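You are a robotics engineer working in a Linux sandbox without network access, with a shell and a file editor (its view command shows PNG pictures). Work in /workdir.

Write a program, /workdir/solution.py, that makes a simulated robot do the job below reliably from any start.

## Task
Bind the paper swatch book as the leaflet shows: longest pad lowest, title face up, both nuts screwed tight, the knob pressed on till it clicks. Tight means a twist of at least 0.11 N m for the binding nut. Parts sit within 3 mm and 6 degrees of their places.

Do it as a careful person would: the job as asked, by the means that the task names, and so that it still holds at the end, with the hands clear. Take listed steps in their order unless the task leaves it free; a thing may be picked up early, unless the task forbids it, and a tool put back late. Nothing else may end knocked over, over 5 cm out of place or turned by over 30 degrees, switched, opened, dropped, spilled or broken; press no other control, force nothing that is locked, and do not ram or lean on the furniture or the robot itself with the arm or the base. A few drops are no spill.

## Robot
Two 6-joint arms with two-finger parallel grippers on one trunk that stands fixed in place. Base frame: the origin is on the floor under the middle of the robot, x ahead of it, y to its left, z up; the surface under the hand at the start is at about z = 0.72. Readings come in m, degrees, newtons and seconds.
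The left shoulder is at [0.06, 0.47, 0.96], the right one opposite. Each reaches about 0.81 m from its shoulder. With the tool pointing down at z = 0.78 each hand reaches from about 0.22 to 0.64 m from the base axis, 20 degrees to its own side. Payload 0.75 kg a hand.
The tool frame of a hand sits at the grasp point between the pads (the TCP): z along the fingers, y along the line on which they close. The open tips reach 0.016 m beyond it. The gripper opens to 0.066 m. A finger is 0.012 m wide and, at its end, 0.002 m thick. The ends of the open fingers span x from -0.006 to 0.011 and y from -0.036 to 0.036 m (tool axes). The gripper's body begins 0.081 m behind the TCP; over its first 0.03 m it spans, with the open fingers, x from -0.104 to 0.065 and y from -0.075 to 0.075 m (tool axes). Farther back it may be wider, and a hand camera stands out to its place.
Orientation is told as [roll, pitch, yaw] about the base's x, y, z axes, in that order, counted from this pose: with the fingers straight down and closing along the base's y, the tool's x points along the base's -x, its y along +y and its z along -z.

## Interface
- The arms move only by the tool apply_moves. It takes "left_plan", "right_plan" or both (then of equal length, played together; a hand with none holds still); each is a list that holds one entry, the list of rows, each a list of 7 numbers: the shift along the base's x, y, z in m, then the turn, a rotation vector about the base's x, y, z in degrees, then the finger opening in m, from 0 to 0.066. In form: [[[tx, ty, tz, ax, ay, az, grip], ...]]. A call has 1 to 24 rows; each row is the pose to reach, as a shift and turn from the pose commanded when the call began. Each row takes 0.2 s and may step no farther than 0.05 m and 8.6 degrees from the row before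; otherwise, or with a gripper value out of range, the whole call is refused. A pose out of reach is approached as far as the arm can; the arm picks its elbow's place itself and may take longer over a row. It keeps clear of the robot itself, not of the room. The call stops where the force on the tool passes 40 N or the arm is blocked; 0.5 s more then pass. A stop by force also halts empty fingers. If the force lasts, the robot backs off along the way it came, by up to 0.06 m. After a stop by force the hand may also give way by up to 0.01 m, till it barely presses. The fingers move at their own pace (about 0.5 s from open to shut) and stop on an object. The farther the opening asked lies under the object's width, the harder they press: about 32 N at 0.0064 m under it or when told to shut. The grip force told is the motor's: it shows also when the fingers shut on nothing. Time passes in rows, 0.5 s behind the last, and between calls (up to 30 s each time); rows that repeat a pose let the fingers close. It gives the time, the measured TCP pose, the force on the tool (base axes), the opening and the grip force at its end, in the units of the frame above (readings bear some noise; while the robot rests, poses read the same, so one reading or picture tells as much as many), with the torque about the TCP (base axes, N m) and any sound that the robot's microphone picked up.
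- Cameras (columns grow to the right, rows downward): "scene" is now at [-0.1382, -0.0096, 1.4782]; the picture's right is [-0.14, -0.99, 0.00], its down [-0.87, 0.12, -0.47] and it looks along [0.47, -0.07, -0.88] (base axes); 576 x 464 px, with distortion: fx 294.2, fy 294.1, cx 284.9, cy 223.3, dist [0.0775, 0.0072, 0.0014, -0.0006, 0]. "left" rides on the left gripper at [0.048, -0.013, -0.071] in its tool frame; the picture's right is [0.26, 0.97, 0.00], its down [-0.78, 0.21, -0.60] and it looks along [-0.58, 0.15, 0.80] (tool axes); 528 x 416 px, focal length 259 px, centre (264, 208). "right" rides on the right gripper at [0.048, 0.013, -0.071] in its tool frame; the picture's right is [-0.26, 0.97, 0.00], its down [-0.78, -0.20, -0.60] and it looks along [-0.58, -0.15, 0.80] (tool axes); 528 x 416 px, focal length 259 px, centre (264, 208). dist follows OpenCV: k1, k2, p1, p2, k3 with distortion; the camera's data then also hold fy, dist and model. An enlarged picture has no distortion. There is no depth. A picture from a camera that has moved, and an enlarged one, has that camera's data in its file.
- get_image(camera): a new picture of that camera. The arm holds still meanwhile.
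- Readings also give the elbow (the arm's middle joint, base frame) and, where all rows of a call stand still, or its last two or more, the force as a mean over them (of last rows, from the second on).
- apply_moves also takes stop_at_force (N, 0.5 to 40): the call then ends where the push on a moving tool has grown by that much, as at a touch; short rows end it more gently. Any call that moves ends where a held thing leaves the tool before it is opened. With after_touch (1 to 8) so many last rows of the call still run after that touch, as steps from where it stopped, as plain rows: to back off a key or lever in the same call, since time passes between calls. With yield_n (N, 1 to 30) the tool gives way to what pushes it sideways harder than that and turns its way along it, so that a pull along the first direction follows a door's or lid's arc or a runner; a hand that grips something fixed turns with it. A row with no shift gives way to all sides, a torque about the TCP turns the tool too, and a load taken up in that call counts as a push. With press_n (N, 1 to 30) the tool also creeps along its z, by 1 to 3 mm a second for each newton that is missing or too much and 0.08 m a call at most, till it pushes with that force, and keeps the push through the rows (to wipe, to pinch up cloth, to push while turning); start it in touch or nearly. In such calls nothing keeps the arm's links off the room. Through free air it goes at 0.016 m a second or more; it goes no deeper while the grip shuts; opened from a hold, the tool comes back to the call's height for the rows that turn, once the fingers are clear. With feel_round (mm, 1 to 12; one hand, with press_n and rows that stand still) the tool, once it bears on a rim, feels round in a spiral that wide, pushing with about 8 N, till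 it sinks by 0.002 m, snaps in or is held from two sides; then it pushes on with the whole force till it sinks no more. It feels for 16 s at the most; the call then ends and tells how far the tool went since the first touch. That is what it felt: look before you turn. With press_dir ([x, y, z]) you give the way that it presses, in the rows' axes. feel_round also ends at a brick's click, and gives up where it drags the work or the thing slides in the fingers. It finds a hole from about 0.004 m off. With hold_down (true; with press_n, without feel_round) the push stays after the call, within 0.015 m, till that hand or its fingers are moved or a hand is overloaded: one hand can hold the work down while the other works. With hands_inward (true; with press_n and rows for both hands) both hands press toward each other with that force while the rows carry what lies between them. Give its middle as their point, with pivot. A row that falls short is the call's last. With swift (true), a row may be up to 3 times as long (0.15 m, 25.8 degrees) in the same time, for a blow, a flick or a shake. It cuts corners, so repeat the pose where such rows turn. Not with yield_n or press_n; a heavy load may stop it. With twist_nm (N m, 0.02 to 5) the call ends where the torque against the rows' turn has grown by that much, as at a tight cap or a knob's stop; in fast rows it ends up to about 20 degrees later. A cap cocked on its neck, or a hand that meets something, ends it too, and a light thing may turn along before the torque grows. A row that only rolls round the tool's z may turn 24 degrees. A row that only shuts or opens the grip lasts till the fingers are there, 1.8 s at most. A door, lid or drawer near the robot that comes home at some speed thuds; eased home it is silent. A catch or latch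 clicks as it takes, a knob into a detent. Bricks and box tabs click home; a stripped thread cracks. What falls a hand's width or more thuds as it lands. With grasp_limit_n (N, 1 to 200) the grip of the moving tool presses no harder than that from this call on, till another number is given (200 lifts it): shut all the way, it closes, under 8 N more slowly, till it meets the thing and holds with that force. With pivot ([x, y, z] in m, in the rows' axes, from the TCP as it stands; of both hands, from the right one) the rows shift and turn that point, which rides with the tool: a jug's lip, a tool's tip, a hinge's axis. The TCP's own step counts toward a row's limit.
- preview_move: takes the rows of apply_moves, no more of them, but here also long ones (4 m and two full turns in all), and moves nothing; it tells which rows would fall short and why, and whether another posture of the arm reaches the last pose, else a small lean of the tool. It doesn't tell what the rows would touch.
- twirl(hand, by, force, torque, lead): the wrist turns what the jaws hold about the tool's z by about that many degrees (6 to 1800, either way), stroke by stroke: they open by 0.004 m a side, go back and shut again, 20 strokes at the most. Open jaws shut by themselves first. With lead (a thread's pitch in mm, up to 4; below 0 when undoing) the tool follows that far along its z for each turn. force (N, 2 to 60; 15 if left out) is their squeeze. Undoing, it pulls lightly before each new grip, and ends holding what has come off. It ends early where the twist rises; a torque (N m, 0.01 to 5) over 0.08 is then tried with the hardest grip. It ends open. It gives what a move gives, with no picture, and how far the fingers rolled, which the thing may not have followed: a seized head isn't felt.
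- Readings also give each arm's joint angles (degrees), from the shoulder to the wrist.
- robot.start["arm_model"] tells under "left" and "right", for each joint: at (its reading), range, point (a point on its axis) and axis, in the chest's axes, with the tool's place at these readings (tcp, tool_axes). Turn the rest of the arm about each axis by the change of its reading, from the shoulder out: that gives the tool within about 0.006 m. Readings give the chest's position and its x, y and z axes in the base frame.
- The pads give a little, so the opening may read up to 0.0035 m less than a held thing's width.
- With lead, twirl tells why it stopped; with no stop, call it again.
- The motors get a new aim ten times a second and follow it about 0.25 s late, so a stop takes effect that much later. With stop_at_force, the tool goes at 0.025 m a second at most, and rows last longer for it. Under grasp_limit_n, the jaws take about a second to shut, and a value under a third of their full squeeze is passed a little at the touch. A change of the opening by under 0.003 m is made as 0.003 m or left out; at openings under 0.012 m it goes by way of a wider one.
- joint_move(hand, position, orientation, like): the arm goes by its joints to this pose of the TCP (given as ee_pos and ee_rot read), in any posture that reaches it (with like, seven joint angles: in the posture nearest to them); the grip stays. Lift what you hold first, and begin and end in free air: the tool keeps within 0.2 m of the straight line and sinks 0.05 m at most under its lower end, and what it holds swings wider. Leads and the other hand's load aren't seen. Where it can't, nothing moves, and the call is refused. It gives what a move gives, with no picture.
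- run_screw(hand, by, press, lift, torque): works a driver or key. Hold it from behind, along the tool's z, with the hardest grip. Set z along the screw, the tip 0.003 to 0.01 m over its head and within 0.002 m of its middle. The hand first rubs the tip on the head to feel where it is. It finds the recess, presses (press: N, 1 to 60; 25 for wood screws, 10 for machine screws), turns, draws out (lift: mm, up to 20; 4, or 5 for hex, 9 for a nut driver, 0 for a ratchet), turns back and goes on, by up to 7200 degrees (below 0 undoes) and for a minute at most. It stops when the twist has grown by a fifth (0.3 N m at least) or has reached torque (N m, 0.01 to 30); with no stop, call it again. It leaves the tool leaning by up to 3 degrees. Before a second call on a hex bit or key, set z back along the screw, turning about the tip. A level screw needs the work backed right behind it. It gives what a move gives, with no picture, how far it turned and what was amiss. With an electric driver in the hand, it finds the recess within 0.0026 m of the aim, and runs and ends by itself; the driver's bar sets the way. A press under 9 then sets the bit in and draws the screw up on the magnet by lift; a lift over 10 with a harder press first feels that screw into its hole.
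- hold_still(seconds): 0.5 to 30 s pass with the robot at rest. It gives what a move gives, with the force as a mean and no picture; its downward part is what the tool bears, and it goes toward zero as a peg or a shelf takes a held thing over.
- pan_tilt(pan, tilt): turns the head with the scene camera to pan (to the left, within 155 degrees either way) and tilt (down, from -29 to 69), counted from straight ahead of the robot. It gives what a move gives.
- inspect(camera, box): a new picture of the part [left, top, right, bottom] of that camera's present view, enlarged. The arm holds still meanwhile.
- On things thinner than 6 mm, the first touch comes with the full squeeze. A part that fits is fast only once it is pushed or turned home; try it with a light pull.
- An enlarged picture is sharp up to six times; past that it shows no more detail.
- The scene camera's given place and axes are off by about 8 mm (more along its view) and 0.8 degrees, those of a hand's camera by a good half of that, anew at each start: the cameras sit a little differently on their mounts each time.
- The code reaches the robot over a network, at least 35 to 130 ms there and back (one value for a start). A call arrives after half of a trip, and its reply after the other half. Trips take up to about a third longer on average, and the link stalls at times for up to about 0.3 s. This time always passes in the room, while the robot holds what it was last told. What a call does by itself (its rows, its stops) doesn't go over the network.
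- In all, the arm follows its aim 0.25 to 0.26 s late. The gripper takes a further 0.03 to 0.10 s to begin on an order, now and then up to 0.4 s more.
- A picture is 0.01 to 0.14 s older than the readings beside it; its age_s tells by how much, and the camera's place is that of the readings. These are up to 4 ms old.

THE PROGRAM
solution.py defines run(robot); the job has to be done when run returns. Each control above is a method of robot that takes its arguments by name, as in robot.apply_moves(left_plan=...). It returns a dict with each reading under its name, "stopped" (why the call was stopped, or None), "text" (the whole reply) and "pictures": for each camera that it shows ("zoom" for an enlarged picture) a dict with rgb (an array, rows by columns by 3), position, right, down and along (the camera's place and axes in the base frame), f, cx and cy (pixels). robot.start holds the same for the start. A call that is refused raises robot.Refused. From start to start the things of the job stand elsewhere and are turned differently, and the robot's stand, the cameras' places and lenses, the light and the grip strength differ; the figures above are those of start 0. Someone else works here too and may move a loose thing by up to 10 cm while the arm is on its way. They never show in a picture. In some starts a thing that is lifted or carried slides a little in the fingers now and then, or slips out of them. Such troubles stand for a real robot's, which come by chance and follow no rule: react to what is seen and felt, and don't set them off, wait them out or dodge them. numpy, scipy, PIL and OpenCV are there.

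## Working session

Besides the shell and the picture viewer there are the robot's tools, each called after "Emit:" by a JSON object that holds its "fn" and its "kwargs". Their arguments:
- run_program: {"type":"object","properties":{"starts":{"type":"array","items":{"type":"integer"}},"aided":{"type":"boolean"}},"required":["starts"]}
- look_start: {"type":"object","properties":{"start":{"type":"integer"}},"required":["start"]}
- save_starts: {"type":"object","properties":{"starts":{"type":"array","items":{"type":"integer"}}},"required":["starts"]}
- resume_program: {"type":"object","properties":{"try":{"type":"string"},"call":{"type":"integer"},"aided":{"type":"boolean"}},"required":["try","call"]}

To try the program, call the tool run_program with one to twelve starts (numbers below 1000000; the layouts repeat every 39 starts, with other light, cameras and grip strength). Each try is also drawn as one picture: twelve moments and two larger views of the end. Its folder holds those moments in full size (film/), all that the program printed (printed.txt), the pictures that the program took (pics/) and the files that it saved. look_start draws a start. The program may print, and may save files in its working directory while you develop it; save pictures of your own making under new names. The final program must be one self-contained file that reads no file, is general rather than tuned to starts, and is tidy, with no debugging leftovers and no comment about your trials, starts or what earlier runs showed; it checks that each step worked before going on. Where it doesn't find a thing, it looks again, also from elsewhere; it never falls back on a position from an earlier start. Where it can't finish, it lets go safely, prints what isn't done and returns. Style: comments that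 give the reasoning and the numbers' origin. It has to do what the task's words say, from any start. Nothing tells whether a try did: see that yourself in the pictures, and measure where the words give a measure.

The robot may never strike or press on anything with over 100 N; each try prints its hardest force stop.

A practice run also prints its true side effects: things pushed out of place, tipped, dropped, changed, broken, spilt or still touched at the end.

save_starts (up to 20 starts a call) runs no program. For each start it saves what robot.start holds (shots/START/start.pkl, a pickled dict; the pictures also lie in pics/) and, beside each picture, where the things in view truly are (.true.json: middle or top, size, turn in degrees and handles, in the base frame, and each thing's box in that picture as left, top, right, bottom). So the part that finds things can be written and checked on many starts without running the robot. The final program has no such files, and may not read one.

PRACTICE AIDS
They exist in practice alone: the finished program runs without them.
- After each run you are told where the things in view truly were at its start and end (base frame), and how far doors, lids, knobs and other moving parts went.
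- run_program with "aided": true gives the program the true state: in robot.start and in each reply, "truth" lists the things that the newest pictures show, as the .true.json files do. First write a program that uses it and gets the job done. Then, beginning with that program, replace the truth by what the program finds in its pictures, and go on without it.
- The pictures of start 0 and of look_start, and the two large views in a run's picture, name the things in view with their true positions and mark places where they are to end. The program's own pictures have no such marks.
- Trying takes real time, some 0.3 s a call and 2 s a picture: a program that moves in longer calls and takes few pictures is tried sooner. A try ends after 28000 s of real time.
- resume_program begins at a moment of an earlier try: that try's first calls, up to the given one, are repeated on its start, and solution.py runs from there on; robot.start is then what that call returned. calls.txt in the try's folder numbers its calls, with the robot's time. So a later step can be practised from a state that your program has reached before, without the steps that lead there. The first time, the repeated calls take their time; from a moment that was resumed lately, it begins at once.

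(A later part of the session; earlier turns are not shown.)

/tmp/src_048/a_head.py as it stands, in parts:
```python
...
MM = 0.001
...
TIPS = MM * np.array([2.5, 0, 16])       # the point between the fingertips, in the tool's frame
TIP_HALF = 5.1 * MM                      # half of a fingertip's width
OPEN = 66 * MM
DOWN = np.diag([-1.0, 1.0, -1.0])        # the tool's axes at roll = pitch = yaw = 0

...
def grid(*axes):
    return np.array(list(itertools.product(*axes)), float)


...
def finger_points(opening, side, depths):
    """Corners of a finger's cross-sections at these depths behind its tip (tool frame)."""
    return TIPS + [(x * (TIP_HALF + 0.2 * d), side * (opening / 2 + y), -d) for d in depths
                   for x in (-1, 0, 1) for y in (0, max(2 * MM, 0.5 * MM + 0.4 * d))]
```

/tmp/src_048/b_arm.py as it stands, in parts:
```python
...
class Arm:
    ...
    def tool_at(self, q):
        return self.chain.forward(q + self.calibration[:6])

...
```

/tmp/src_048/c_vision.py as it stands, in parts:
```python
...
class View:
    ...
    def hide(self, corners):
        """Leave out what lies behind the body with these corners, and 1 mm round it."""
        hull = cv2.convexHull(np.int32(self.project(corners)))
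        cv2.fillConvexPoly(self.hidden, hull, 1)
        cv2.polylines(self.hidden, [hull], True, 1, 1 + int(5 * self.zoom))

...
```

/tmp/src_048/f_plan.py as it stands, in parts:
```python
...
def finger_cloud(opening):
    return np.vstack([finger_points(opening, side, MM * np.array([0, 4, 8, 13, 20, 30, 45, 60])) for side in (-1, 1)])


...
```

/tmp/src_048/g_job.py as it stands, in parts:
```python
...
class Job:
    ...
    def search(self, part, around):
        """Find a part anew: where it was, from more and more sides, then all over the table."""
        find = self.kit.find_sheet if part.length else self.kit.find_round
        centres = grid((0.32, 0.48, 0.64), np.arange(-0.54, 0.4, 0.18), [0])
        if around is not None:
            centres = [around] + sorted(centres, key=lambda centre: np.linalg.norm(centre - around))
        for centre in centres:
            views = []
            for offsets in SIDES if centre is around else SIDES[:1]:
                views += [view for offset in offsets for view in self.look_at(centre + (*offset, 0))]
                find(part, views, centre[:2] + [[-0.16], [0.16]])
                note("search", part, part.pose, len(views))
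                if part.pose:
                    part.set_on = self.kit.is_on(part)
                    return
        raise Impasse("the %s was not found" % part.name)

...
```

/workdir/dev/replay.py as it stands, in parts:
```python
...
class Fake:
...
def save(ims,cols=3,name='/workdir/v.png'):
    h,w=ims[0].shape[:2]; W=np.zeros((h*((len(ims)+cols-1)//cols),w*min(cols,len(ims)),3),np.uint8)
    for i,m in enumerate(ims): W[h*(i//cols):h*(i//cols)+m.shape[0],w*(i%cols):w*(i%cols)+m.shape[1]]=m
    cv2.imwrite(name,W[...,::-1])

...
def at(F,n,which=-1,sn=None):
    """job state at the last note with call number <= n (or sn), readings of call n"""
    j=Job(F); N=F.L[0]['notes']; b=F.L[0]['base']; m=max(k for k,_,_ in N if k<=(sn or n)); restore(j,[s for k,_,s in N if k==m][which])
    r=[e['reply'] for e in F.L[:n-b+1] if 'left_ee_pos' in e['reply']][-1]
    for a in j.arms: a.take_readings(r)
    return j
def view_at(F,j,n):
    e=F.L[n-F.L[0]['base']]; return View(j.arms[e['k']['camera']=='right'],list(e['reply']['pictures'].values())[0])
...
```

```bash
cd /workdir; sed -n 260,500p src/g_job.py; cat src/z_dev.py; cat dev/drop.py dev/r2.py dev/replay.py
```

```text
            note("felt", part, (place() - top * UP) / MM, arm.reading("ft_force"))
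            error, felt = top - height(), True               # which of the two is off, it cannot tell
            arm.held, kit.book = arm.tool.inv() @ (arm.tool @ arm.held).raised(error / 2), kit.book.raised(-error / 2)
            arm.straight(tool_for(top + 11 * MM, 0, 5 * MM))
            line_up(arm.straight)
        for attempt, offset in enumerate(PECKS):
            if attempt and (attempt % 3 == 0 or not part.length):
                line_up(arm.straight)
            entered = enters(offset)
            note("entered", part, entered, (place() - top * UP) / MM, arm.reading("ft_force"))
            if entered:
                break
            arm.straight(tool_for(top + 11 * MM))
        else:
            raise Trouble("the %s does not go on" % part.name)
        if not part.length:
            arm.push((3, 0))
            note("down", part, (place() - top * UP) / MM, arm.reading("ft_force"))
            return
        # The fingertips end on the sheet below. Where the sheet stops sooner, mostly on the posts' shoulder,
        # it is raised and tried again. Heights are good to 4 mm, but near that shoulder less has to do.
        lowest, offsets = max(-lowest_of(arm.held.inv()), 0), iter(PECKS[:8])
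        down, offset = lowest + np.clip((top - SHOULDER - lowest) / 2, 1.5 * MM, 4 * MM), next(offsets)
        while offset is not None and height() > lowest + MM:
            before = height()
            arm.straight(tool_for(max(before - 8 * MM, lowest - 2 * MM), *offset))
            if height() < down:
                break
            if height() > before - 2 * MM:
                note("caught", part, (place() - top * UP) / MM, lowest - top, arm.reading("ft_force"))
                offset = next(offsets, None)
                if offset is not None:
                    arm.straight(tool_for(min(before + 4 * MM, top - 3 * MM), *offset))
        if not is_in():
            raise Trouble("the %s has come off the posts" % part.name)
        note("down", part, place() / MM, lowest, arm.reading("ft_force"))

    def check_seated(self, arm, part):
        """A sheet must lie flat on the one below. One view tells that only roughly; in doubt, more will."""
        view, seat = arm.look(), self.kit.book @ self.kit.seat(part)
        outline = top_outline(part.length, part.height)
        part.pose = fit([view], seat, outline, doubt_of(MM, 2 * MM, 1.5 * DEG, 2 * DEG), 2 * MM)
        note("seated", part, support([view], part.pose, outline)[0], seat.inv() @ part.pose)
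        if support([view], part.pose, outline)[0] < 0.5 or not self.kit.is_on(part):
            raise Lost("the %s does not seem to lie flat in its place" % part.name)

    def locate_nut(self, arm, part, tools):
        """A nut on its post, seen from these poses of the hand that is to turn it: where the lines of sight meet."""
        expected, sights = (self.kit.book @ self.kit.seat(part)).raised(max(THREAD - part.screwed, 0)), []
        for tool in tools:
            self.travel(arm, tool)
            view = arm.look(expected.p, 2.5)
            start = scan(view, [expected], nut_outline, square(9 * MM, 0.5 * MM) @ view.camera.R.T @ expected.R)
            share, pose = best_fit([view], [start], nut_outline, doubt_of(2 * MM, 2 * MM), MM)
            note("sight", share, expected.inv() @ pose)
            if share > 0.55:
                along = unit(pose.p - view.camera.p)
                sights.append((np.eye(3) - 0.99 * np.outer(along, along), pose.p))
        if len(sights) < 2:
            self.measure_book(view, part)                    # only a bare post shows that the nut has gone
            raise Lost("the %s is not on its post" % part.name)
        nut = Pose(np.linalg.solve(sum(across for across, _ in sights), sum(across @ p for across, p in sights)), expected.R)
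        note("nut", arm.name, expected.inv() @ nut)
        return nut

    def screw(self, part):
        """Run a nut down its post stroke by stroke, and on till the fingers slip round it.

        The twist at which the full grip slips is tight, and yet spares the thread.
        """
        arm, hold, start, end = Planner(self.kit, self.arms, part).strokes()
        middle, opening, begun = (start + end) / 2, part.width + 7 * MM, min(part.screwed, THREAD)

        def tool(turn, height=0.0):
            return nut @ Pose((0, 0, height + begun - min(part.screwed, THREAD)), rot_z(turn)) @ hold

        def swing(to):
            nonlocal turn
            turns, turn = np.linspace(turn, to, 2 + int(abs(to - turn) / (7.6 * DEG))), to
            arm.follow([tool(each) for each in turns])

        def stroke(start, end, grip=True):
            """Swing back, grip and turn; gives the torque about the post at the end."""
            nonlocal squeeze
            swing(start)
            if abs(arm.miss(tool(start))[2]) > 2.5 * MM:
                arm.straight(tool(start))
            if grip and abs(arm.fingers(0) - part.width + MM) > 2 * MM:
                raise Trouble("the fingers miss the %s on its post" % part.name)
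            swing(end)
            torque = (arm.reading("ft_torque") + np.cross(arm.tool.p - nut.p, arm.reading("ft_force")))[2]
            note("stroke", int((start - end) / DEG), grip, "%.2f %.2f" % (torque, arm.reading("ft_torque")[2]), arm.miss(tool(end)) / MM, arm.reading("finger_force"))
            if grip:
                squeeze = arm.reading("finger_force")
                part.screwed += PITCH * (start - end) / (2 * np.pi)
                arm.fingers(opening)
            return torque

        self.use(arm)
        arm.fingers(part.width + 20 * MM)
        nut, turn, squeeze = (self.kit.book @ self.kit.seat(part)).raised(THREAD - begun), middle, 0
        nut = self.locate_nut(arm, part, [tool(each, 20 * MM) for each in (start, end, middle)])
        arm.fingers(opening)
        arm.settle(tool(middle, 14 * MM), 1.3 * MM)
        arm.straight(tool(middle))
        while part.screwed < THREAD - PITCH / 4:
            stroke(start, end)
        # Halfway round, the fingers close across the arm, where it gives way easily: both then press alike.
        # The torque reading holds the joints' friction and scatters by 0.03 N m, so means are compared.
        last = min(middle + 35 * DEG, start), max(middle - 25 * DEG, end)
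        twist = 0
        for _ in range(3):
            stroke(start, end)
            twist = max(twist, np.mean([stroke(*last) - stroke(*last, grip=False) for _ in range(4)]))
            note("twist", "%.3f" % twist)
            if twist > 1.1 * TIGHT:
                break
        arm.straight(arm.tool.raised(HOVER))
        if twist < 0.03:
            raise Trouble("the %s still turns freely" % part.name)
        print("The %s is down. Twist: %.2f N m by the motors, %.2f N m by the grip." % (part.name, twist, SLIP * squeeze))
        if max(twist, SLIP * squeeze) < TIGHT:
            self.doubts.append("the %s may not be tight enough" % part.name)

    def press_home(self, part):
        """Push the knob on with the fingertips, harder and harder till it clicks."""
        planner = Planner(self.kit, self.arms, part)
        part.pose = self.kit.book @ self.kit.seat(part).raised(1.5 * MM)      # it rests that high before the click
        grip = min((planner.grip(arm, part.pose, hand_pose((0, 0, part.height), 0, 0)) for arm in self.arms), key=first)
        arm, part.pose = grip.arm, grip.pose
        self.use(arm)
        arm.fingers(part.width + 14 * MM)
        self.travel(arm, (part.pose @ grip.hold).raised(15 * MM))
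        self.confirm(arm, part, 5 * MM)
        arm.fingers(6 * MM)                                  # a little apart, they keep it upright
        arm.settle((part.pose @ grip.hold).raised(5 * MM), 0.9 * MM)
        arm.touch_down(part.pose @ grip.hold)
        arm.push(range(4, 40, 4), self.clicked)              # the robot stops at 40 N
        note("push", arm.miss(part.pose @ grip.hold) / MM, arm.reading("ft_force"))
        arm.straight(arm.tool.raised(HOVER))
        if not self.clicked():
            raise Trouble("the knob did not click")

    def clicked(self):
        return any(word in arm.heard for arm in self.arms for word in ("snap", "click"))

    def bring(self, part):
        """Carry a part onto its posts or pin, or to a spot from which that can be done."""
        take, give, last = Planner(self.kit, self.arms, part).plan()
        note("plan", part, take, give)
        self.take(part, take)
        if not last:
            return self.lay_down(take.arm, give)
        take.arm.heard, part.screwed = "", 0.0
        self.thread(take.arm, give)
        self.let_go(take.arm, min(give.opening, WIDTH + 9 * MM))
        if part.length:
            self.check_seated(take.arm, part)
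        part.set_on = True

    def mount(self, part):
        """Bring one part to its seat and make it fast, going on from what is seen whenever a step fails."""
        around, failed = None, False
        for _ in range(12):
            try:
                if failed:
                    self.free_hand()
                    failed = False
                if not part.pose:
                    self.search(part, around)
                if not part.set_on:
                    self.bring(part)
                if part.set_on:
                    if not part.length:
                        (self.press_home if part is self.kit.knob else self.screw)(part)
                    part.fitted = True
                    note("fitted", part)
                    return
            except Trouble as trouble:
                print("%s; trying again" % trouble)
                failed = True
                if isinstance(trouble, Lost):
                    around, part.pose, part.set_on = part.pose(part.middle), None, False
        raise Impasse("the %s could not be fitted" % part.name)

    def free_hand(self):
        """Lay down what the working hand holds, or draw it out of whatever it is at."""
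        arm = self.active
        if arm and arm.part:
            self.lay_down(arm, Planner(self.kit, self.arms, arm.part).aside(arm))
        elif arm:
            if not arm.opening:
                arm.fingers(min(arm.reading("grip_width") + 8 * MM, OPEN))
            arm.straight(arm.tool.raised(HOVER))

    def give_up(self):
        """Leave the hand empty and clear. A load for which no spot works out is set down where it is."""
        with suppress(Trouble):
            self.free_hand()
        arm = self.active
        if arm and arm.part:
            with suppress(Trouble):
                room = self.kit.terrain(without=arm.part).room((arm.tool @ arm.held)(arm.part.underside), 0)
                arm.straight(arm.tool.raised(-room))
            if arm.part:
                self.let_go(arm, min(arm.part.width + 8 * MM, OPEN))

    def run(self):
        try:
            self.survey()
            for part in self.kit.parts:
                if not part.pose:                            # found now, it will not be run into
                    with suppress(Trouble, Impasse):
                        self.search(part, None)
            for part in self.kit.parts:
                self.mount(part)
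        except (Trouble, Impasse) as trouble:
            print("Stopped: %s." % trouble)
            with suppress(Trouble):
                self.give_up()
        with suppress(Trouble):
            self.use(None)
        left = self.doubts + ["the %s is not fitted" % part.name for part in self.kit.parts if not part.fitted]
        print("Not done: %s." % ", ".join(left) if left else "The swatch book is bound.")


def run(robot):
    Job(robot).run()


import pickle, traceback, os, time, copy
np.set_printoptions(precision=1, suppress=True, linewidth=220)
NOTES = open('notes.txt', 'w'); _print = print
def print(*a, file=None, **k):
    if file is None: _print(*a, **k); a = ('>>', LOG.n if 'LOG' in globals() else '') + a
    _print(*a, file=NOTES, flush=True)
class Logger:
    def __init__(s, robot, start=None):
        s.r = robot; s.start = start or robot.start; s.Refused = robot.Refused; s.log = [dict(fn='start', reply=s.start)]; s.truth = {}; s.base = 0; s.notes = []
    def __getattr__(s, fn):
        def call(**k):
            try: r = HOOK(s.r, fn, k) if 'HOOK' in globals() else getattr(s.r, fn)(**k)
            except s.Refused as e:
                s.log.append(dict(fn=fn, k=k, reply={}, refused=str(e))); raise
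            s.log.append(dict(fn=fn, k=k, reply=r))
            if r.get('stopped'): print(s.n, 'STOPPED', r['stopped'][8:70], file=NOTES if 'torque grew' in r['stopped'] else None)
            if r.get('heard'): print(s.n, 'HEARD', r['heard'])
            return r
        return call
    @property
    def n(s): return s.base + len(s.log) - 1
    def save(s):
        for e in s.log:
            r = e['reply'] = dict(e['reply'])
            r['pictures'] = {n: dict(p, rgb=cv2.imencode('.jpg', p['rgb'][..., ::-1], [1, 97])[1]) for n, p in r.get('pictures', {}).items() if n != 'scene'}
        s.log[0]['jpg'] = True; s.log[0]['notes'] = s.notes; s.log[0]['base'] = s.base
        pickle.dump(s.log, open('log.pkl', 'wb'))
def fmt(x):
    if isinstance(x, Pose): return '[%.1f %.1f %.1f|%.1f %.1f %.1f]' % (*x.p / MM, *(rotvec(x.R) / DEG))
    if isinstance(x, Part): return x.name[:6]
    if isinstance(x, Grip):
        return '%s(%.0f,%.0f,%.0f y%.0f|x%.0f h%.0f l%.0f lo%.1f o%.0f c%.1f)' % (x.arm.name[0], *x.pose.p * 1e3, x.pose.yaw / DEG, x.hold(TIPS)[0] * 1e3, x.hold.yaw / DEG, np.arcsin(x.hold.R[2, 0]) / DEG, lowest_of(x.hold) / MM, x.opening * 1e3, x.cost)
    if isinstance(x, (float, np.floating)): return '%.2f' % x if abs(x) > .07 else '%.1fmm' % (x / MM)
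    return str(x).replace('  ', ' ')
def note(*a):
    a = list(a)
    for i, x in enumerate(a):
        if isinstance(x, Arm):
            a[i] = 'F%s T%s' % (np.array(x.reading('ft_force')), x.reading('ft_torque')); a[i + 1] = 'miss%s' % ((x.tool(TIPS) - a[i + 1](TIPS)) / MM)
    print(LOG.n, *map(fmt, a), file=NOTES, flush=True)
    if 'LOUD' in globals(): _print(LOG.n, *map(fmt, a))
    if 'JOB' in globals(): LOG.notes.append((LOG.n, a[0], state(JOB)))
def pk(p): return None if p is None else (p.p, p.R)
def up(p): return None if p is None else Pose(*p)
def state(j):
    k = j.kit
    return copy.deepcopy(dict(arms=[dict(calibration=a.calibration, seat=pk(a.seat), lag=a.lag, command=a.command, opening=a.opening, held=pk(a.held), part=k.parts.index(a.part) if a.part else None) for a in j.arms],
        parts=[(pk(p.pose), p.fitted) for p in k.parts], jig=pk(k.jig), book=pk(k.book), risers=[(pk(r[0]), *r[1:]) for r in k.risers], active=j.arms.index(j.active) if j.active else None))
def restore(j, s):
    k = j.kit
    for a, d in zip(j.arms, s['arms']):
        a.calibration, a.seat, a.lag, a.command, a.opening, a.held = d['calibration'], up(d['seat']), d['lag'], d['command'], d['opening'], up(d['held'])
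        a.adrift = False; a.part = None if d['part'] is None else k.parts[d['part']]
    for p, (pose, f) in zip(k.parts, s['parts']): p.pose, p.fitted = up(pose), f
    k.jig, k.book, k.risers = up(s['jig']), up(s['book']), [(up(r[0]), *r[1:]) for r in s['risers']]
    j.active = None if s['active'] is None else j.arms[s['active']]
_init = Job.__init__
def _i2(s, robot):
    global JOB
    _init(s, robot); JOB = s
Job.__init__ = _i2
_run = run
def run(robot):
    global LOG
    t0 = time.process_time()
    if 'RESUME' in globals():
        global RESUME
        if isinstance(RESUME, list):
            def far(c):
                L = pickle.load(open('/workdir/runs/%s/log.pkl' % c[0], 'rb')); b = L[0]['base']
                im = cv2.imdecode(list(L[c[1] - b]['reply']['pictures'].values())[0]['rgb'], 1)[..., ::-1]
                mine = [p for k, p in robot.start['pictures'].items() if p['rgb'].shape == im.shape]
                return min(np.abs(p['rgb'].astype(int) - im).mean() for p in mine)
            RESUME = min(RESUME, key=far); _print(RESUME)
        L = pickle.load(open('/workdir/runs/%s/log.pkl' % RESUME[0], 'rb')); st = L[0]['reply']
        for p in st['pictures'].values(): p['rgb'] = cv2.imdecode(p['rgb'], 1)[..., ::-1]
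        LOG = Logger(robot, st); LOG.base = RESUME[1]; j = Job(LOG); restore(j, [s for n, _, s in L[0]['notes'] if n == RESUME[1]][-1])
        rep = [e['reply'] for e in L[:RESUME[1] - L[0]['base'] + 1] if 'left_ee_pos' in e['reply']][-1]
        for a in j.arms: a.take_readings(rep)
        body = lambda: resumed(j)
    else:
        LOG = Logger(robot); body = lambda: _run(LOG)
    try: body()
    except Exception: print(traceback.format_exc()[-900:])
    finally: LOG.save(); print('cpu', round(time.process_time() - t0))

# practice only: drops carried parts at random, to try out the recovery
DROPS = dict(rate=1 / 60, done=set(), rows=0, rng=None)
def HOOK(robot, fn, k):
    D = DROPS
    if D['rng'] is None: D['rng'] = np.random.default_rng(int(abs(robot.start['pictures']['left']['rgb'].astype(int).sum())))
    arm = JOB.active if 'JOB' in globals() else None
    if fn != 'apply_moves' or not arm or not arm.part or arm.name + '_plan' not in k:
        if not arm or not arm.part: D['rows'] = 0
        return getattr(robot, fn)(**k)
    rows = k[arm.name + '_plan'][0]
    for i, row in enumerate(rows):
        D['rows'] += 1
        moving = np.linalg.norm(np.subtract(row, rows[i - 1] if i else 0)[:3]) > 3 * MM
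        if D['rows'] > 3 and moving and i < 19 and arm.part.name not in D['done'] and D['rng'].random() < D['rate'] * (1 if arm.part.length else 1.5):
            D['done'].add(arm.part.name)
            wide = min(OPEN, arm.part.width + 9 * MM)
            r = robot.apply_moves(**{arm.name + '_plan': [rows[:i + 1] + [row[:6] + [wide]] * 2 + [row[:6] + [0]] * 3]})
            r = dict(r); r['stopped'] = r['stopped'] or 'stopped on purpose: drop of the ' + arm.part.name
            return r
    return getattr(robot, fn)(**k)
RESUME=[('044_start27',187),('044_start23',140),('044_start14',352),('044_start13',322),('044_start33',607),('044_start37',177)]

def resumed(job):
    part=[p for p in job.kit.parts if not p.fitted][0]
    around=part.pose(part.middle); part.pose=None; job.search(part,around)
    job.mount(part)
    job.use(None)
import pickle,sys,glob,time
for f in sorted(glob.glob('/workdir/src/[a-y]_*.py')): exec(compile(open(f).read(),f,'exec'))
np.set_printoptions(precision=2,suppress=True,linewidth=200)
class Fake:
    class Refused(Exception): pass
    def __init__(s,d,pics=True):
        d=sorted(glob.glob('/workdir/runs/'+d+'*'))[0] if not d.startswith('/') else d
        s.L=pickle.load(open(d+'/log.pkl','rb')); s.i=0
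        for e in s.L if pics else s.L[:1]:
            for p in e['reply'].get('pictures',{}).values(): p['rgb']=np.ascontiguousarray(cv2.imdecode(p['rgb'],1)[...,::-1 if s.L[0].get('jpg') else 1])
        s.start=s.L[0]['reply']
    def __getattr__(s,fn):
        def call(**k):
            s.i+=1; e=s.L[s.i]; assert e['fn']==fn,(s.i,e['fn'],fn)
            if 'refused' in e: raise s.Refused(e['refused'])
            return e['reply']
        return call
def views_of(F,arms,upto=10**9):
    V=[]
    for i,e in enumerate(F.L[1:upto],1):
        r=e['reply']
        if 'left_ee_pos' in r:
            for a in arms.values(): a.take_readings(r)
        if e['fn'] in('get_image','inspect'):
            v=View(arms[e['k']['camera']],list(r['pictures'].values())[0]); v.n=i; v.truth=r.get('truth'); V.append(v)
    return V
def truth_of(F,upto=45):
    T={}
    for e in F.L[:upto]:
        for t in e['reply'].get('truth',[]): T[(t['name'],tuple(t['centre']))]=t
    return list(T.values())
def overlay(v,items,s=1):
    im=cv2.resize(v.rgb,None,fx=s,fy=s,interpolation=cv2.INTER_CUBIC)
    for pose,ol in items:
        P,px,n,real=v.edges(pose,ol,.5*MM)
        if not len(P): continue
        ok=real&(np.abs(misses(v,pose,P,px,n))<.9)
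        for u,k in zip(v.project(pose(P)),ok): cv2.circle(im,(int((u[0]*s-.5)*16),int((u[1]*s-.5)*16)),14,(0,255,0) if k else (255,0,255),-1,cv2.LINE_AA,4)
    return im
def save(ims,cols=3,name='/workdir/v.png'):
    h,w=ims[0].shape[:2]; W=np.zeros((h*((len(ims)+cols-1)//cols),w*min(cols,len(ims)),3),np.uint8)
    for i,m in enumerate(ims): W[h*(i//cols):h*(i//cols)+m.shape[0],w*(i%cols):w*(i%cols)+m.shape[1]]=m
    cv2.imwrite(name,W[...,::-1])

_z=open('/workdir/src/z_dev.py').read()
exec(_z[_z.index('def fmt'):_z.index('def note')]); exec(_z[_z.index('def pk'):_z.index('_init = ')])
def note(*a): print(*map(fmt,[x for x in a if not isinstance(x,Arm)]))
def at(F,n,which=-1,sn=None):
    """job state at the last note with call number <= n (or sn), readings of call n"""
    j=Job(F); N=F.L[0]['notes']; b=F.L[0]['base']; m=max(k for k,_,_ in N if k<=(sn or n)); restore(j,[s for k,_,s in N if k==m][which])
    r=[e['reply'] for e in F.L[:n-b+1] if 'left_ee_pos' in e['reply']][-1]
    for a in j.arms: a.take_readings(r)
    return j
def view_at(F,j,n):
    e=F.L[n-F.L[0]['base']]; return View(j.arms[e['k']['camera']=='right'],list(e['reply']['pictures'].values())[0])
def exact(F,d,upto=60):
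    "swap in the lossless pictures"
    files=sorted(glob.glob('/workdir/runs/%s/pics/*.png'%d))[3:]; files=[f for f in files if 'scene' not in f]
    ims=[np.ascontiguousarray(cv2.imread(f)[...,::-1]) for f in files[:2*upto]]
    for i,e in enumerate(F.L[1:upto],1):
        for nm,p in e['reply'].get('pictures',{}).items():
            c=[(np.abs(m[::4,::4].astype(int)-p['rgb'][::4,::4]).mean(),k) for k,m in enumerate(ims) if m.shape==p['rgb'].shape]
            if min(c)[0]<3: p['rgb']=ims[min(c)[1]]
            else: print('no exact',i,min(c))
```

```bash
cd /workdir; ls runs | tail -40 | tr '\n' ' '; cat dev/t55.py; cat dev/t54.py; cat dev/t44.py; cat dev/strip.py
```

```text
043_start7 044_start11 044_start13 044_start14 044_start16 044_start19 044_start22 044_start23 044_start24 044_start26 044_start27 044_start33 044_start37 045_start27 046_start14 047_start15 047_start18 047_start21 047_start22 047_start25 047_start28 047_start29 047_start30 047_start32 047_start34 047_start35 047_start38 048_start0 048_start1 048_start10 048_start12 048_start2 048_start3 048_start4 048_start5 048_start6 048_start7 048_start8 048_start9 049_start1 exec(open('/workdir/dev/replay.py').read())
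CASES=[('048_start4',971,'knob'),('048_start5',851,'nut'),('048_start6',595,'nut'),('048_start8',542,'nut'),('048_start10',562,'nut'),('048_start12',1034,'knob'),('044_start19',1075,'knob')]
ims=[]
for d,n0,nm in CASES:
    F=Fake(d); N=F.L[0]['notes']
    n0=[n for n in range(n0-5,len(F.L)) if 'on purpose' in str(F.L[n]['reply'].get('stopped'))][0]
    n1=[n for n,t,_ in N if n>n0 and t=='search'][0]
    j=at(F,n0); p0=j.active.tool(TIPS)
    T=[t for e in F.L[n0+1:] for t in e['reply'].get('truth',[]) if nm in t['name']]
    t=min(T,key=lambda t:(t.get('tilt',0)<20,np.linalg.norm(np.array(t['centre'])-p0)))
    print(d,n0,n1,p0,{k:t[k] for k in t if k not in('box','name')})
    c=np.array(t['centre']); got=0
    for n in range(n0,min(n0+80,len(F.L))):
        if F.L[n]['fn']=='get_image' and got<4:
            v=view_at(F,at(F,n,sn=n1),n); u=v.project(c[None])
            if v.clear(u)[0]:
                u=np.clip(np.int32(u[0]),35,v.size-35); ims.append(cv2.resize(v.rgb[u[1]-35:u[1]+35,u[0]-35:u[0]+35],(200,200),interpolation=cv2.INTER_CUBIC)); got+=1
    ims+=[np.zeros((200,200,3),np.uint8)]*(4-got)
save(ims,8)
exec(open('/workdir/dev/replay.py').read())
ims=[]
for d,n1,cnt,i in (('048_start1',521,6,10),('048_start3',295,3,3),('048_start3',323,3,3),('048_start3',344,3,3)):
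    F=Fake(d); j=at(F,n1,0); k=j.kit; part=k.sheets[i]; pose=part.pose
    ns=[n for n in range(n1-30,n1+1) if F.L[n]['fn']=='get_image'][-cnt:]
    views=[view_at(F,at(F,n,0,sn=n1),n) for n in ns]
    end=lambda eye: slab(eye, HEAD - part.length, HEAD, WIDTH / 2, part.height, 0)[2]
    for v in views:
        own=fit([v], pose, part.outline, doubt_of(MM, 0, DEG), MM)
        print(d,n1,'steep%.2f'%unit(v.camera.p-pose.p)[2],np.array(support([v],own,part.outline)),'end',np.array(support([v],own,end)))
        if n1 in (521,344):
            im=overlay(v,[(own,part.outline)],2); c=np.clip(np.int32(v.project(own(part.middle))*2),200,(856,632)); ims.append(im[c[1]-200:c[1]+200,c[0]-200:c[0]+200])
save(ims,3)
# replay every logged search for a sheet: find it again, compare with the truth, plan the pick
exec(open('/workdir/dev/replay.py').read())
np.set_printoptions(precision=1,suppress=True,linewidth=200)
import os
CACHE='/tmp/searches_%s.pkl'
for d in sys.argv[2:]:
    F=Fake(d); N=F.L[0]['notes']; b=F.L[0]['base']
    S=[(i,n) for i,(n,nm,_) in enumerate(N) if nm=='search']
    for i,n in S:
        j=Job(F); restore(j,N[i][2]); kit=j.kit
        part=[p for p in kit.parts if not p.fitted][0]
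        if not part.length or not part.pose or i==0 or (N[i-1][1]=='search' and not kit.knob.pose and False): continue
        if all(nm=='search' for _,nm,_ in N[:i]): continue
        old=part.pose; part.pose=None
        cnt=[int(l.split()[-1]) for l in open('/workdir/runs/'+d+'/notes.txt') if l.startswith('%d search'%n)][0]
        ns=[k for k in range(n-40,n+1) if F.L[k-b]['fn']=='get_image'][-cnt:]
        views=[]
        for k in ns:
            r=[e['reply'] for e in F.L[:k-b+1] if 'left_ee_pos' in e['reply']][-1]
            for a in j.arms: a.take_readings(r)
            views.append(view_at(F,j,k))
        c=old(part.middle); t0=time.time()
        if 'f' in sys.argv[1]: kit.find_sheet(part,views,c[:2]+[[-.16],[.16]])
        else: part.pose=old
        if not part.pose: print(d[-7:],n,part.name,'NOT FOUND',); continue
        c=part.pose(part.middle+part.height/2*UP)
        T=[t for e in F.L[max(n-b-8,0):n-b+1] for t in e['reply'].get('truth',[]) if 'tilt' in t]
        t=min(T,key=lambda t:np.linalg.norm(np.array(t['centre'])-c))
        out='%s %d %s %s err %s tilt %.0f/%d'%(d[-7:],n,part.name[:5],fmt(part.pose),(c-t['centre'])*1e3-(0,0,kit.jig.p[2]*1e3-729),part.pose.tilt/DEG,t['tilt'])
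        if kit.is_on(part): out+=' ON'
        elif 'p' in sys.argv[1]:
            try: take,give,last=Planner(kit,j.arms,part).plan(); out+=' %s%s'%(fmt(take)[0]+fmt(take)[fmt(take).index('|'):],'' if last else ' relay')
            except Impasse: out+=' NO WAY'
        print(out,*getattr(kit,'dbg',[])[:4],flush=True)
import sys,re
s=sys.stdin.read()
s=re.sub(r'(?m)^ *note\(.*\)\n','',s)
s=re.sub(r'        def place\(\):\n.*\n\n','',s)
s=re.sub(r'\n{4,}','\n\n\n',s)
sys.stdout.write(s)
```

```bash
cd /workdir; python3 - <<'E'
import re
p='src/a_head.py'; s=open(p).read()
s=s.replace('''TIP_HALF = 5.1 * MM                      # half of a fingertip's width
''','''TIP_HALF = 5.1 * MM                      # half of a fingertip's width
FINGER = MM * np.array([(0, 5.1, 2), (4, 6, 2.1), (14, 8.2, 6.1), (50, 20.5, 20.5), (62, 29, 21)])   # depth, half width, thickness
''')
s=s.replace('''    return TIPS + [(x * (TIP_HALF + 0.2 * d), side * (opening / 2 + y), -d) for d in depths
                   for x in (-1, 0, 1) for y in (0, max(2 * MM, 0.5 * MM + 0.4 * d))]
''','''    half, thick = (np.interp(depths, FINGER[:, 0], size) for size in FINGER.T[1:])
    return TIPS + [(x * h, side * (opening / 2 + y), -d) for d, h, t in zip(depths, half, thick) for x in (-1, 0, 1) for y in (0, t)]
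''')
open(p,'w').write(s)
p='src/f_plan.py'; s=open(p).read()
s=s.replace("MM * np.array([0, 4, 8, 13, 20, 30, 45, 60])","MM * np.array([0, 4, 8, 13, 20, 28, 36, 44, 52, 62])")
open(p,'w').write(s)
E
cat > dev/t56.py <<'E'
exec(open('/workdir/dev/replay.py').read())
def old_fp(opening, side, depths):
    return TIPS + [(x * (TIP_HALF + 0.2 * d), side * (opening / 2 + y), -d) for d in depths
                   for x in (-1, 0, 1) for y in (0, max(2 * MM, 0.5 * MM + 0.4 * d))]
def old(self):
    self.hidden = np.zeros(self.rgb.shape[:2], np.uint8)
    for side in (-1, 1):
        corners = old_fp(self.opening, side, (0, 66 * MM))
        bulge = corners[6:] + (-25 * MM, side * 6 * MM, 0)
        self.hide(self.arm.tool_at(self.q)(np.vstack([corners, bulge])))
def new(self):
    self.hidden = np.zeros(self.rgb.shape[:2], np.uint8)
    for side in (-1, 1):
        corners = finger_points(self.opening, side, MM*np.array([0, 50, 66]))
        self.hide(self.arm.tool_at(self.q)(corners))
F=Fake('047_start15'); N=F.L[0]['notes']; ims=[]
ns=[n for n,t,_ in N if t in('confirm','held') and F.L[n]['fn']=='get_image']
for n in [ns[0],ns[3],ns[-1],ns[-5]]:
    j=at(F,n); v=view_at(F,j,n); im=v.rgb.copy()
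    for f,c in((old,(255,0,0)),(new,(0,255,0))):
        f(v); cs,_=cv2.findContours(v.hidden,cv2.RETR_LIST,cv2.CHAIN_APPROX_NONE); cv2.drawContours(im,cs,-1,c,1)
    ims.append(im)
save(ims,2)
E
python3 dev/t56.py
```

```text
(no output)
```

View /workdir/v.png

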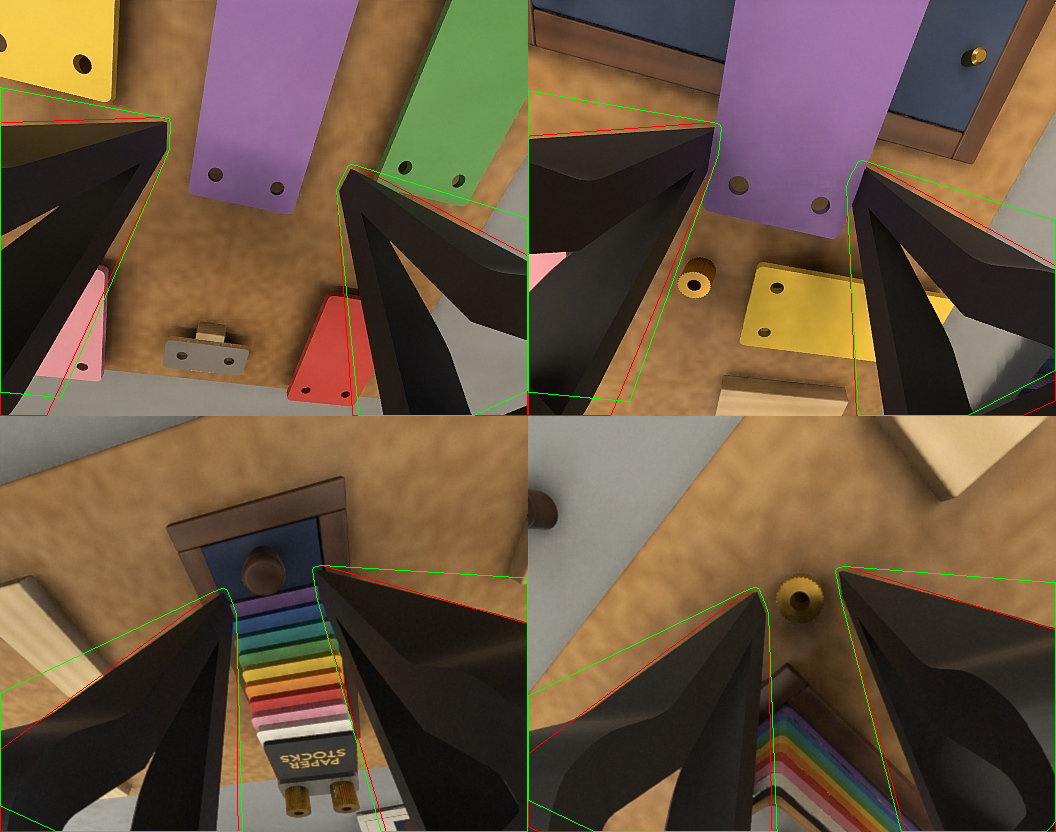

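```bash
cd /workdir; python3 - <<'E'
p='src/c_vision.py'; s=open(p).read()
s=s.replace('''        for side in (-1, 1):
            corners = finger_points(self.opening, side, (0, 66 * MM))
            bulge = corners[6:] + (-25 * MM, side * 6 * MM, 0)           # at the finger's base
            self.hide(self.arm.tool_at(self.q)(np.vstack([corners, bulge])))
''','''        # From the camera, a finger looks like a wedge between its tip and this cross-section of its base.
        base = MM * np.array([(18.3, 0, -66), (18.3, 27, -66), (-7, 33, -66), (-43, 33, -66), (-43, 6, -66), (-18.3, 0, -66)])
        for side in (-1, 1):
            corners = TIPS + (base + (0, self.opening / 2, 0)) * (1, side, 1)
            self.hide(self.arm.tool_at(self.q)(np.vstack([corners, finger_points(self.opening, side, [0])])))
''')
open(p,'w').write(s)
p='src/g_job.py'; s=open(p).read()
s=s.replace("grid((0.32, 0.48, 0.64), np.arange","grid((0.37, 0.52, 0.67), np.arange")
open(p,'w').write(s)
E
sed -n '/^6[0-9][0-9] \|^7[0-2][0-9] \|^>> [67]/p' runs/048_start1/notes.txt | cut -c1-200 | sed -n 1,50p; cat dev/t53.py
```

```text
602 stroke 149 True 0.10 0.09 [-0.2 -0.8 -2.7] 28.50
606 stroke 149 True 0.06 0.07 [ 0.4 -1.4 -2.1] 28.10
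610 stroke 149 True 0.07 0.08 [ 0.5 -1.8 -2.4] 28.00
614 stroke 149 True 0.04 0.05 [ 0.5 -1.5 -2.5] 28.00
618 stroke 149 True 0.10 0.10 [ 0. -1.1 -2.7] 28.30
622 stroke 149 True 0.04 0.05 [ 1.2 -1.7 -2. ] 27.30
626 stroke 149 True 0.09 0.10 [ 0.6 -1.5 -2.4] 27.90
630 stroke 149 True 0.08 0.09 [ 0.5 -1.5 -2.2] 28.10
634 stroke 149 True 0.08 0.09 [ 0.3 -1.6 -2.1] 28.30
638 stroke 149 True 0.10 0.11 [ 0.4 -1.6 -2.1] 28.10
642 stroke 149 True 0.09 0.09 [ 0.3 -1. -2.6] 28.20
646 stroke 149 True 0.06 0.06 [-0.2 -1.4 -2.6] 27.80
650 stroke 149 True 0.10 0.11 [ 0.4 -1.6 -2. ] 27.90
654 stroke 149 True 0.07 0.08 [ 0.7 -1.3 -1.6] 27.80
658 stroke 149 True 0.15 0.14 [-1. -0.8 -1.9] 27.60
662 stroke 149 True 0.17 0.18 [ 0.2 -1.5 -0.9] 27.70
666 stroke 59 True 0.17 0.17 [ 0.6 -1.3 -0.7] 27.80
669 stroke 59 False 0.03 0.02 [-1.7 -1.5 -1.5] 0.10
672 stroke 59 True 0.21 0.21 [-0.1 -1.5 -0.4] 28.20
675 stroke 59 False 0.07 0.07 [-0.9 -0.9 -1.1] 0.10
678 stroke 59 True 0.21 0.21 [ 0.6 -1.3 -0.7] 28.20
681 stroke 59 False 0.04 0.03 [-0.7 -0.7 -1.3] 0.30
684 stroke 59 True 0.24 0.24 [-0.5 -1.8 -0.6] 28.00
687 stroke 59 False 0.04 0.04 [-0.9 -1.5 -1.2] 0.10
687 twist 0.160
>> 688 The first nut is down. Twist: 0.16 N m by the motors, 0.16 N m by the grip.
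688 fitted first 
688 plan second r(495,-78,731 y-0|x1 h0 l10 lo3.5 o29 c1.2) r(462,-87,781 y-15|x1 h0 l10 lo3.5 o29 c1.0)
692 confirm second [494.5 -78.6 732.1|0.0 -0.0 -0.0] 0.97
698 confirm second [494.6 -78.7 733.2|-0.0 -0.0 -0.0] 0.93
701 confirm second [494.9 -78.9 733.5|-0.0 -0.0 -0.0] 0.93
703 grip second 0.0mm [-6.6 -1.6 -8.7|-1.2 1.1 0.6]
>> 703 the fingers closed to 0.0 mm on the second nut; trying again
714 search second [495.3 -79.6 732.4|-0.0 -0.0 0.0] 3
714 plan second r(495,-80,732 y0|x1 h0 l10 lo3.5 o29 c1.2) r(462,-87,781 y-15|x1 h0 l10 lo3.5 o29 c1.0)
719 confirm second [494.6 -78.8 732.9|-0.0 -0.0 -0.0] 0.97
723 confirm second [494.6 -78.7 733.2|-0.0 -0.0 -0.0] 0.97
726 confirm second [494.7 -78.8 733.4|-0.0 -0.0 -0.0] 0.97
728 grip second 0.0mm [-6.4 -1.5 -9.2|-0.9 1.1 0.5]
>> 728 the fingers closed to 0.0 mm on the second nut; trying again
>> 753 the fingers closed to 0.0 mm on the second nut; trying again
>> 782 the fingers closed to 0.0 mm on the second nut; trying again
exec(open('/workdir/dev/replay.py').read())
def face(part,view,pose):
    px=view.project(pose(part.middle+0.8*(part.underside-part.middle)+part.height*UP)); ok=view.clear(px)
    return np.log(np.median(view.sample(view.rgb,px)[ok],axis=0)+5.) if ok.mean()>.3 else None
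def dist(a,b):
    d=a-b; return np.linalg.norm(d-0.75*d.mean())
R=[]
for d in sys.argv[1:]:
    F=Fake(d); N=F.L[0]['notes']; j=at(F,N[0][0],0); k=j.kit
    V=views_of(F,{a.name:a for a in j.arms},45)
    own=[np.median([c for v in V if unit(v.camera.p-s.pose.p)[2]>.7 for c in [face(s,v,s.pose)] if c is not None],axis=0) for s in k.sheets]
    row=[]
    for i,(n,tag,st) in enumerate(N):
        if tag!='seated': continue
        j=at(F,n); restore(j,st); s=[p for p in j.kit.sheets if not p.fitted][0]; m=j.kit.sheets.index(s)
        v=view_at(F,j,n); c=face(s,v,s.pose)
        row.append('%d:%.2f/%s/%s'%(m,dist(c,own[m]),'%.2f'%dist(c,own[m-1]) if m else '','%.2f'%dist(c,own[m+1]) if m<10 else ''))
        if m>=8: row[-1]+='(%d|%d)'%(np.exp(c.mean()),np.exp(own[m].mean()))
    print(d[-7:],*row)
```

```bash
cd /workdir; python3 dev/t54.py; python3 dev/t53.py 047_start15 047_start18 047_start21 047_start22 047_start25 047_start28
```

```text
048_start1 521 steep1.00 [0.56 1.  ] end [0.93 1.  ]
048_start1 521 steep0.90 [0. 0.] end [0. 0.]
048_start1 521 steep0.86 [0.67 0.13] end [0. 0.]
048_start1 521 steep0.80 [0.48 0.8 ] end [0.   0.14]
048_start1 521 steep0.88 [0.57 0.97] end [0.92 0.93]
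048_start1 521 steep0.92 [0.58 1.  ] end [1. 1.]
048_start3 295 steep0.97 [0.76 1.  ] end [0.57 1.  ]
048_start3 295 steep0.77 [0.3  0.67] end [0.71 1.  ]
048_start3 295 steep0.92 [0.67 0.92] end [0.93 1.  ]
048_start3 323 steep0.98 [0.75 0.88] end [0.71 0.5 ]
048_start3 323 steep0.93 [0.76 0.59] end [0.86 1.  ]
048_start3 323 steep0.81 [0.28 0.29] end [0.71 1.  ]
048_start3 344 steep0.99 [0.88 0.91] end [0.   0.29]
048_start3 344 steep0.94 [0.79 0.5 ] end [0. 1.]
048_start3 344 steep0.85 [0.6  0.39] end [0. 1.]
start15 0:0.13//0.47 1:0.02/0.52/0.32 2:0.07/0.31/0.60 3:0.14/0.57/0.79 4:0.17/0.69/0.22 5:0.17/0.30/0.48 6:0.18/0.54/0.68 7:0.16/0.57/0.36 8:0.14/0.24/0.41(165|225) 9:0.15/0.69/0.66(45|64) 10:0.15/0.36/(148|208)
start18 0:0.04//0.46 1:0.07/0.45/0.32 2:0.07/0.31/0.53 3:0.04/0.56/0.71 4:0.10/0.75/0.20 5:0.05/0.21/0.51 6:0.09/0.54/0.65 7:0.12/0.53/0.34 8:0.14/0.23/0.40(180|246) 9:0.16/0.69/0.63(50|72) 10:0.08/0.54/(250|211)
start21 0:0.11//0.46 1:0.07/0.53/0.32 2:0.04/0.31/0.61 3:0.11/0.56/0.78 4:0.12/0.67/0.21 5:0.16/0.29/0.45 6:0.11/0.49/0.63 7:0.13/0.61/0.32 8:0.12/0.23/0.40(183|242) 9:0.18/0.70/0.55(48|73) 10:0.12/0.45/(208|170)
start22 0:0.05//0.47 1:0.09/0.52/0.34 2:0.03/0.31/0.61 3:0.05/0.57/0.77 4:0.12/0.70/0.23 5:0.10/0.24/0.47 6:0.04/0.51/0.65 7:0.11/0.60/0.33 8:0.10/0.25/0.46(182|227) 9:0.16/0.71/0.50(44|63) 10:0.25/0.59/(249|141)
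start25 0:0.06//0.47 1:0.06/0.51/0.33 2:0.06/0.33/0.57 3:0.07/0.57/0.76 4:0.11/0.73/0.22 5:0.05/0.24/0.46 6:0.08/0.53/0.63 7:0.11/0.57/0.34 8:0.16/0.27/0.41(150|215) 9:0.18/0.74/0.56(38|58) 10:0.12/0.49/(184|140)
start28 0:0.09//0.48 1:0.11/0.50/0.36 2:0.11/0.33/0.53 3:0.13/0.57/0.73 4:0.12/0.76/0.21 5:0.14/0.31/0.48 6:0.11/0.52/0.65 7:0.13/0.50/0.33 8:0.13/0.24/0.42(154|207) 9:0.12/0.67/0.65(43|58) 10:0.03/0.50/(183|195)
```

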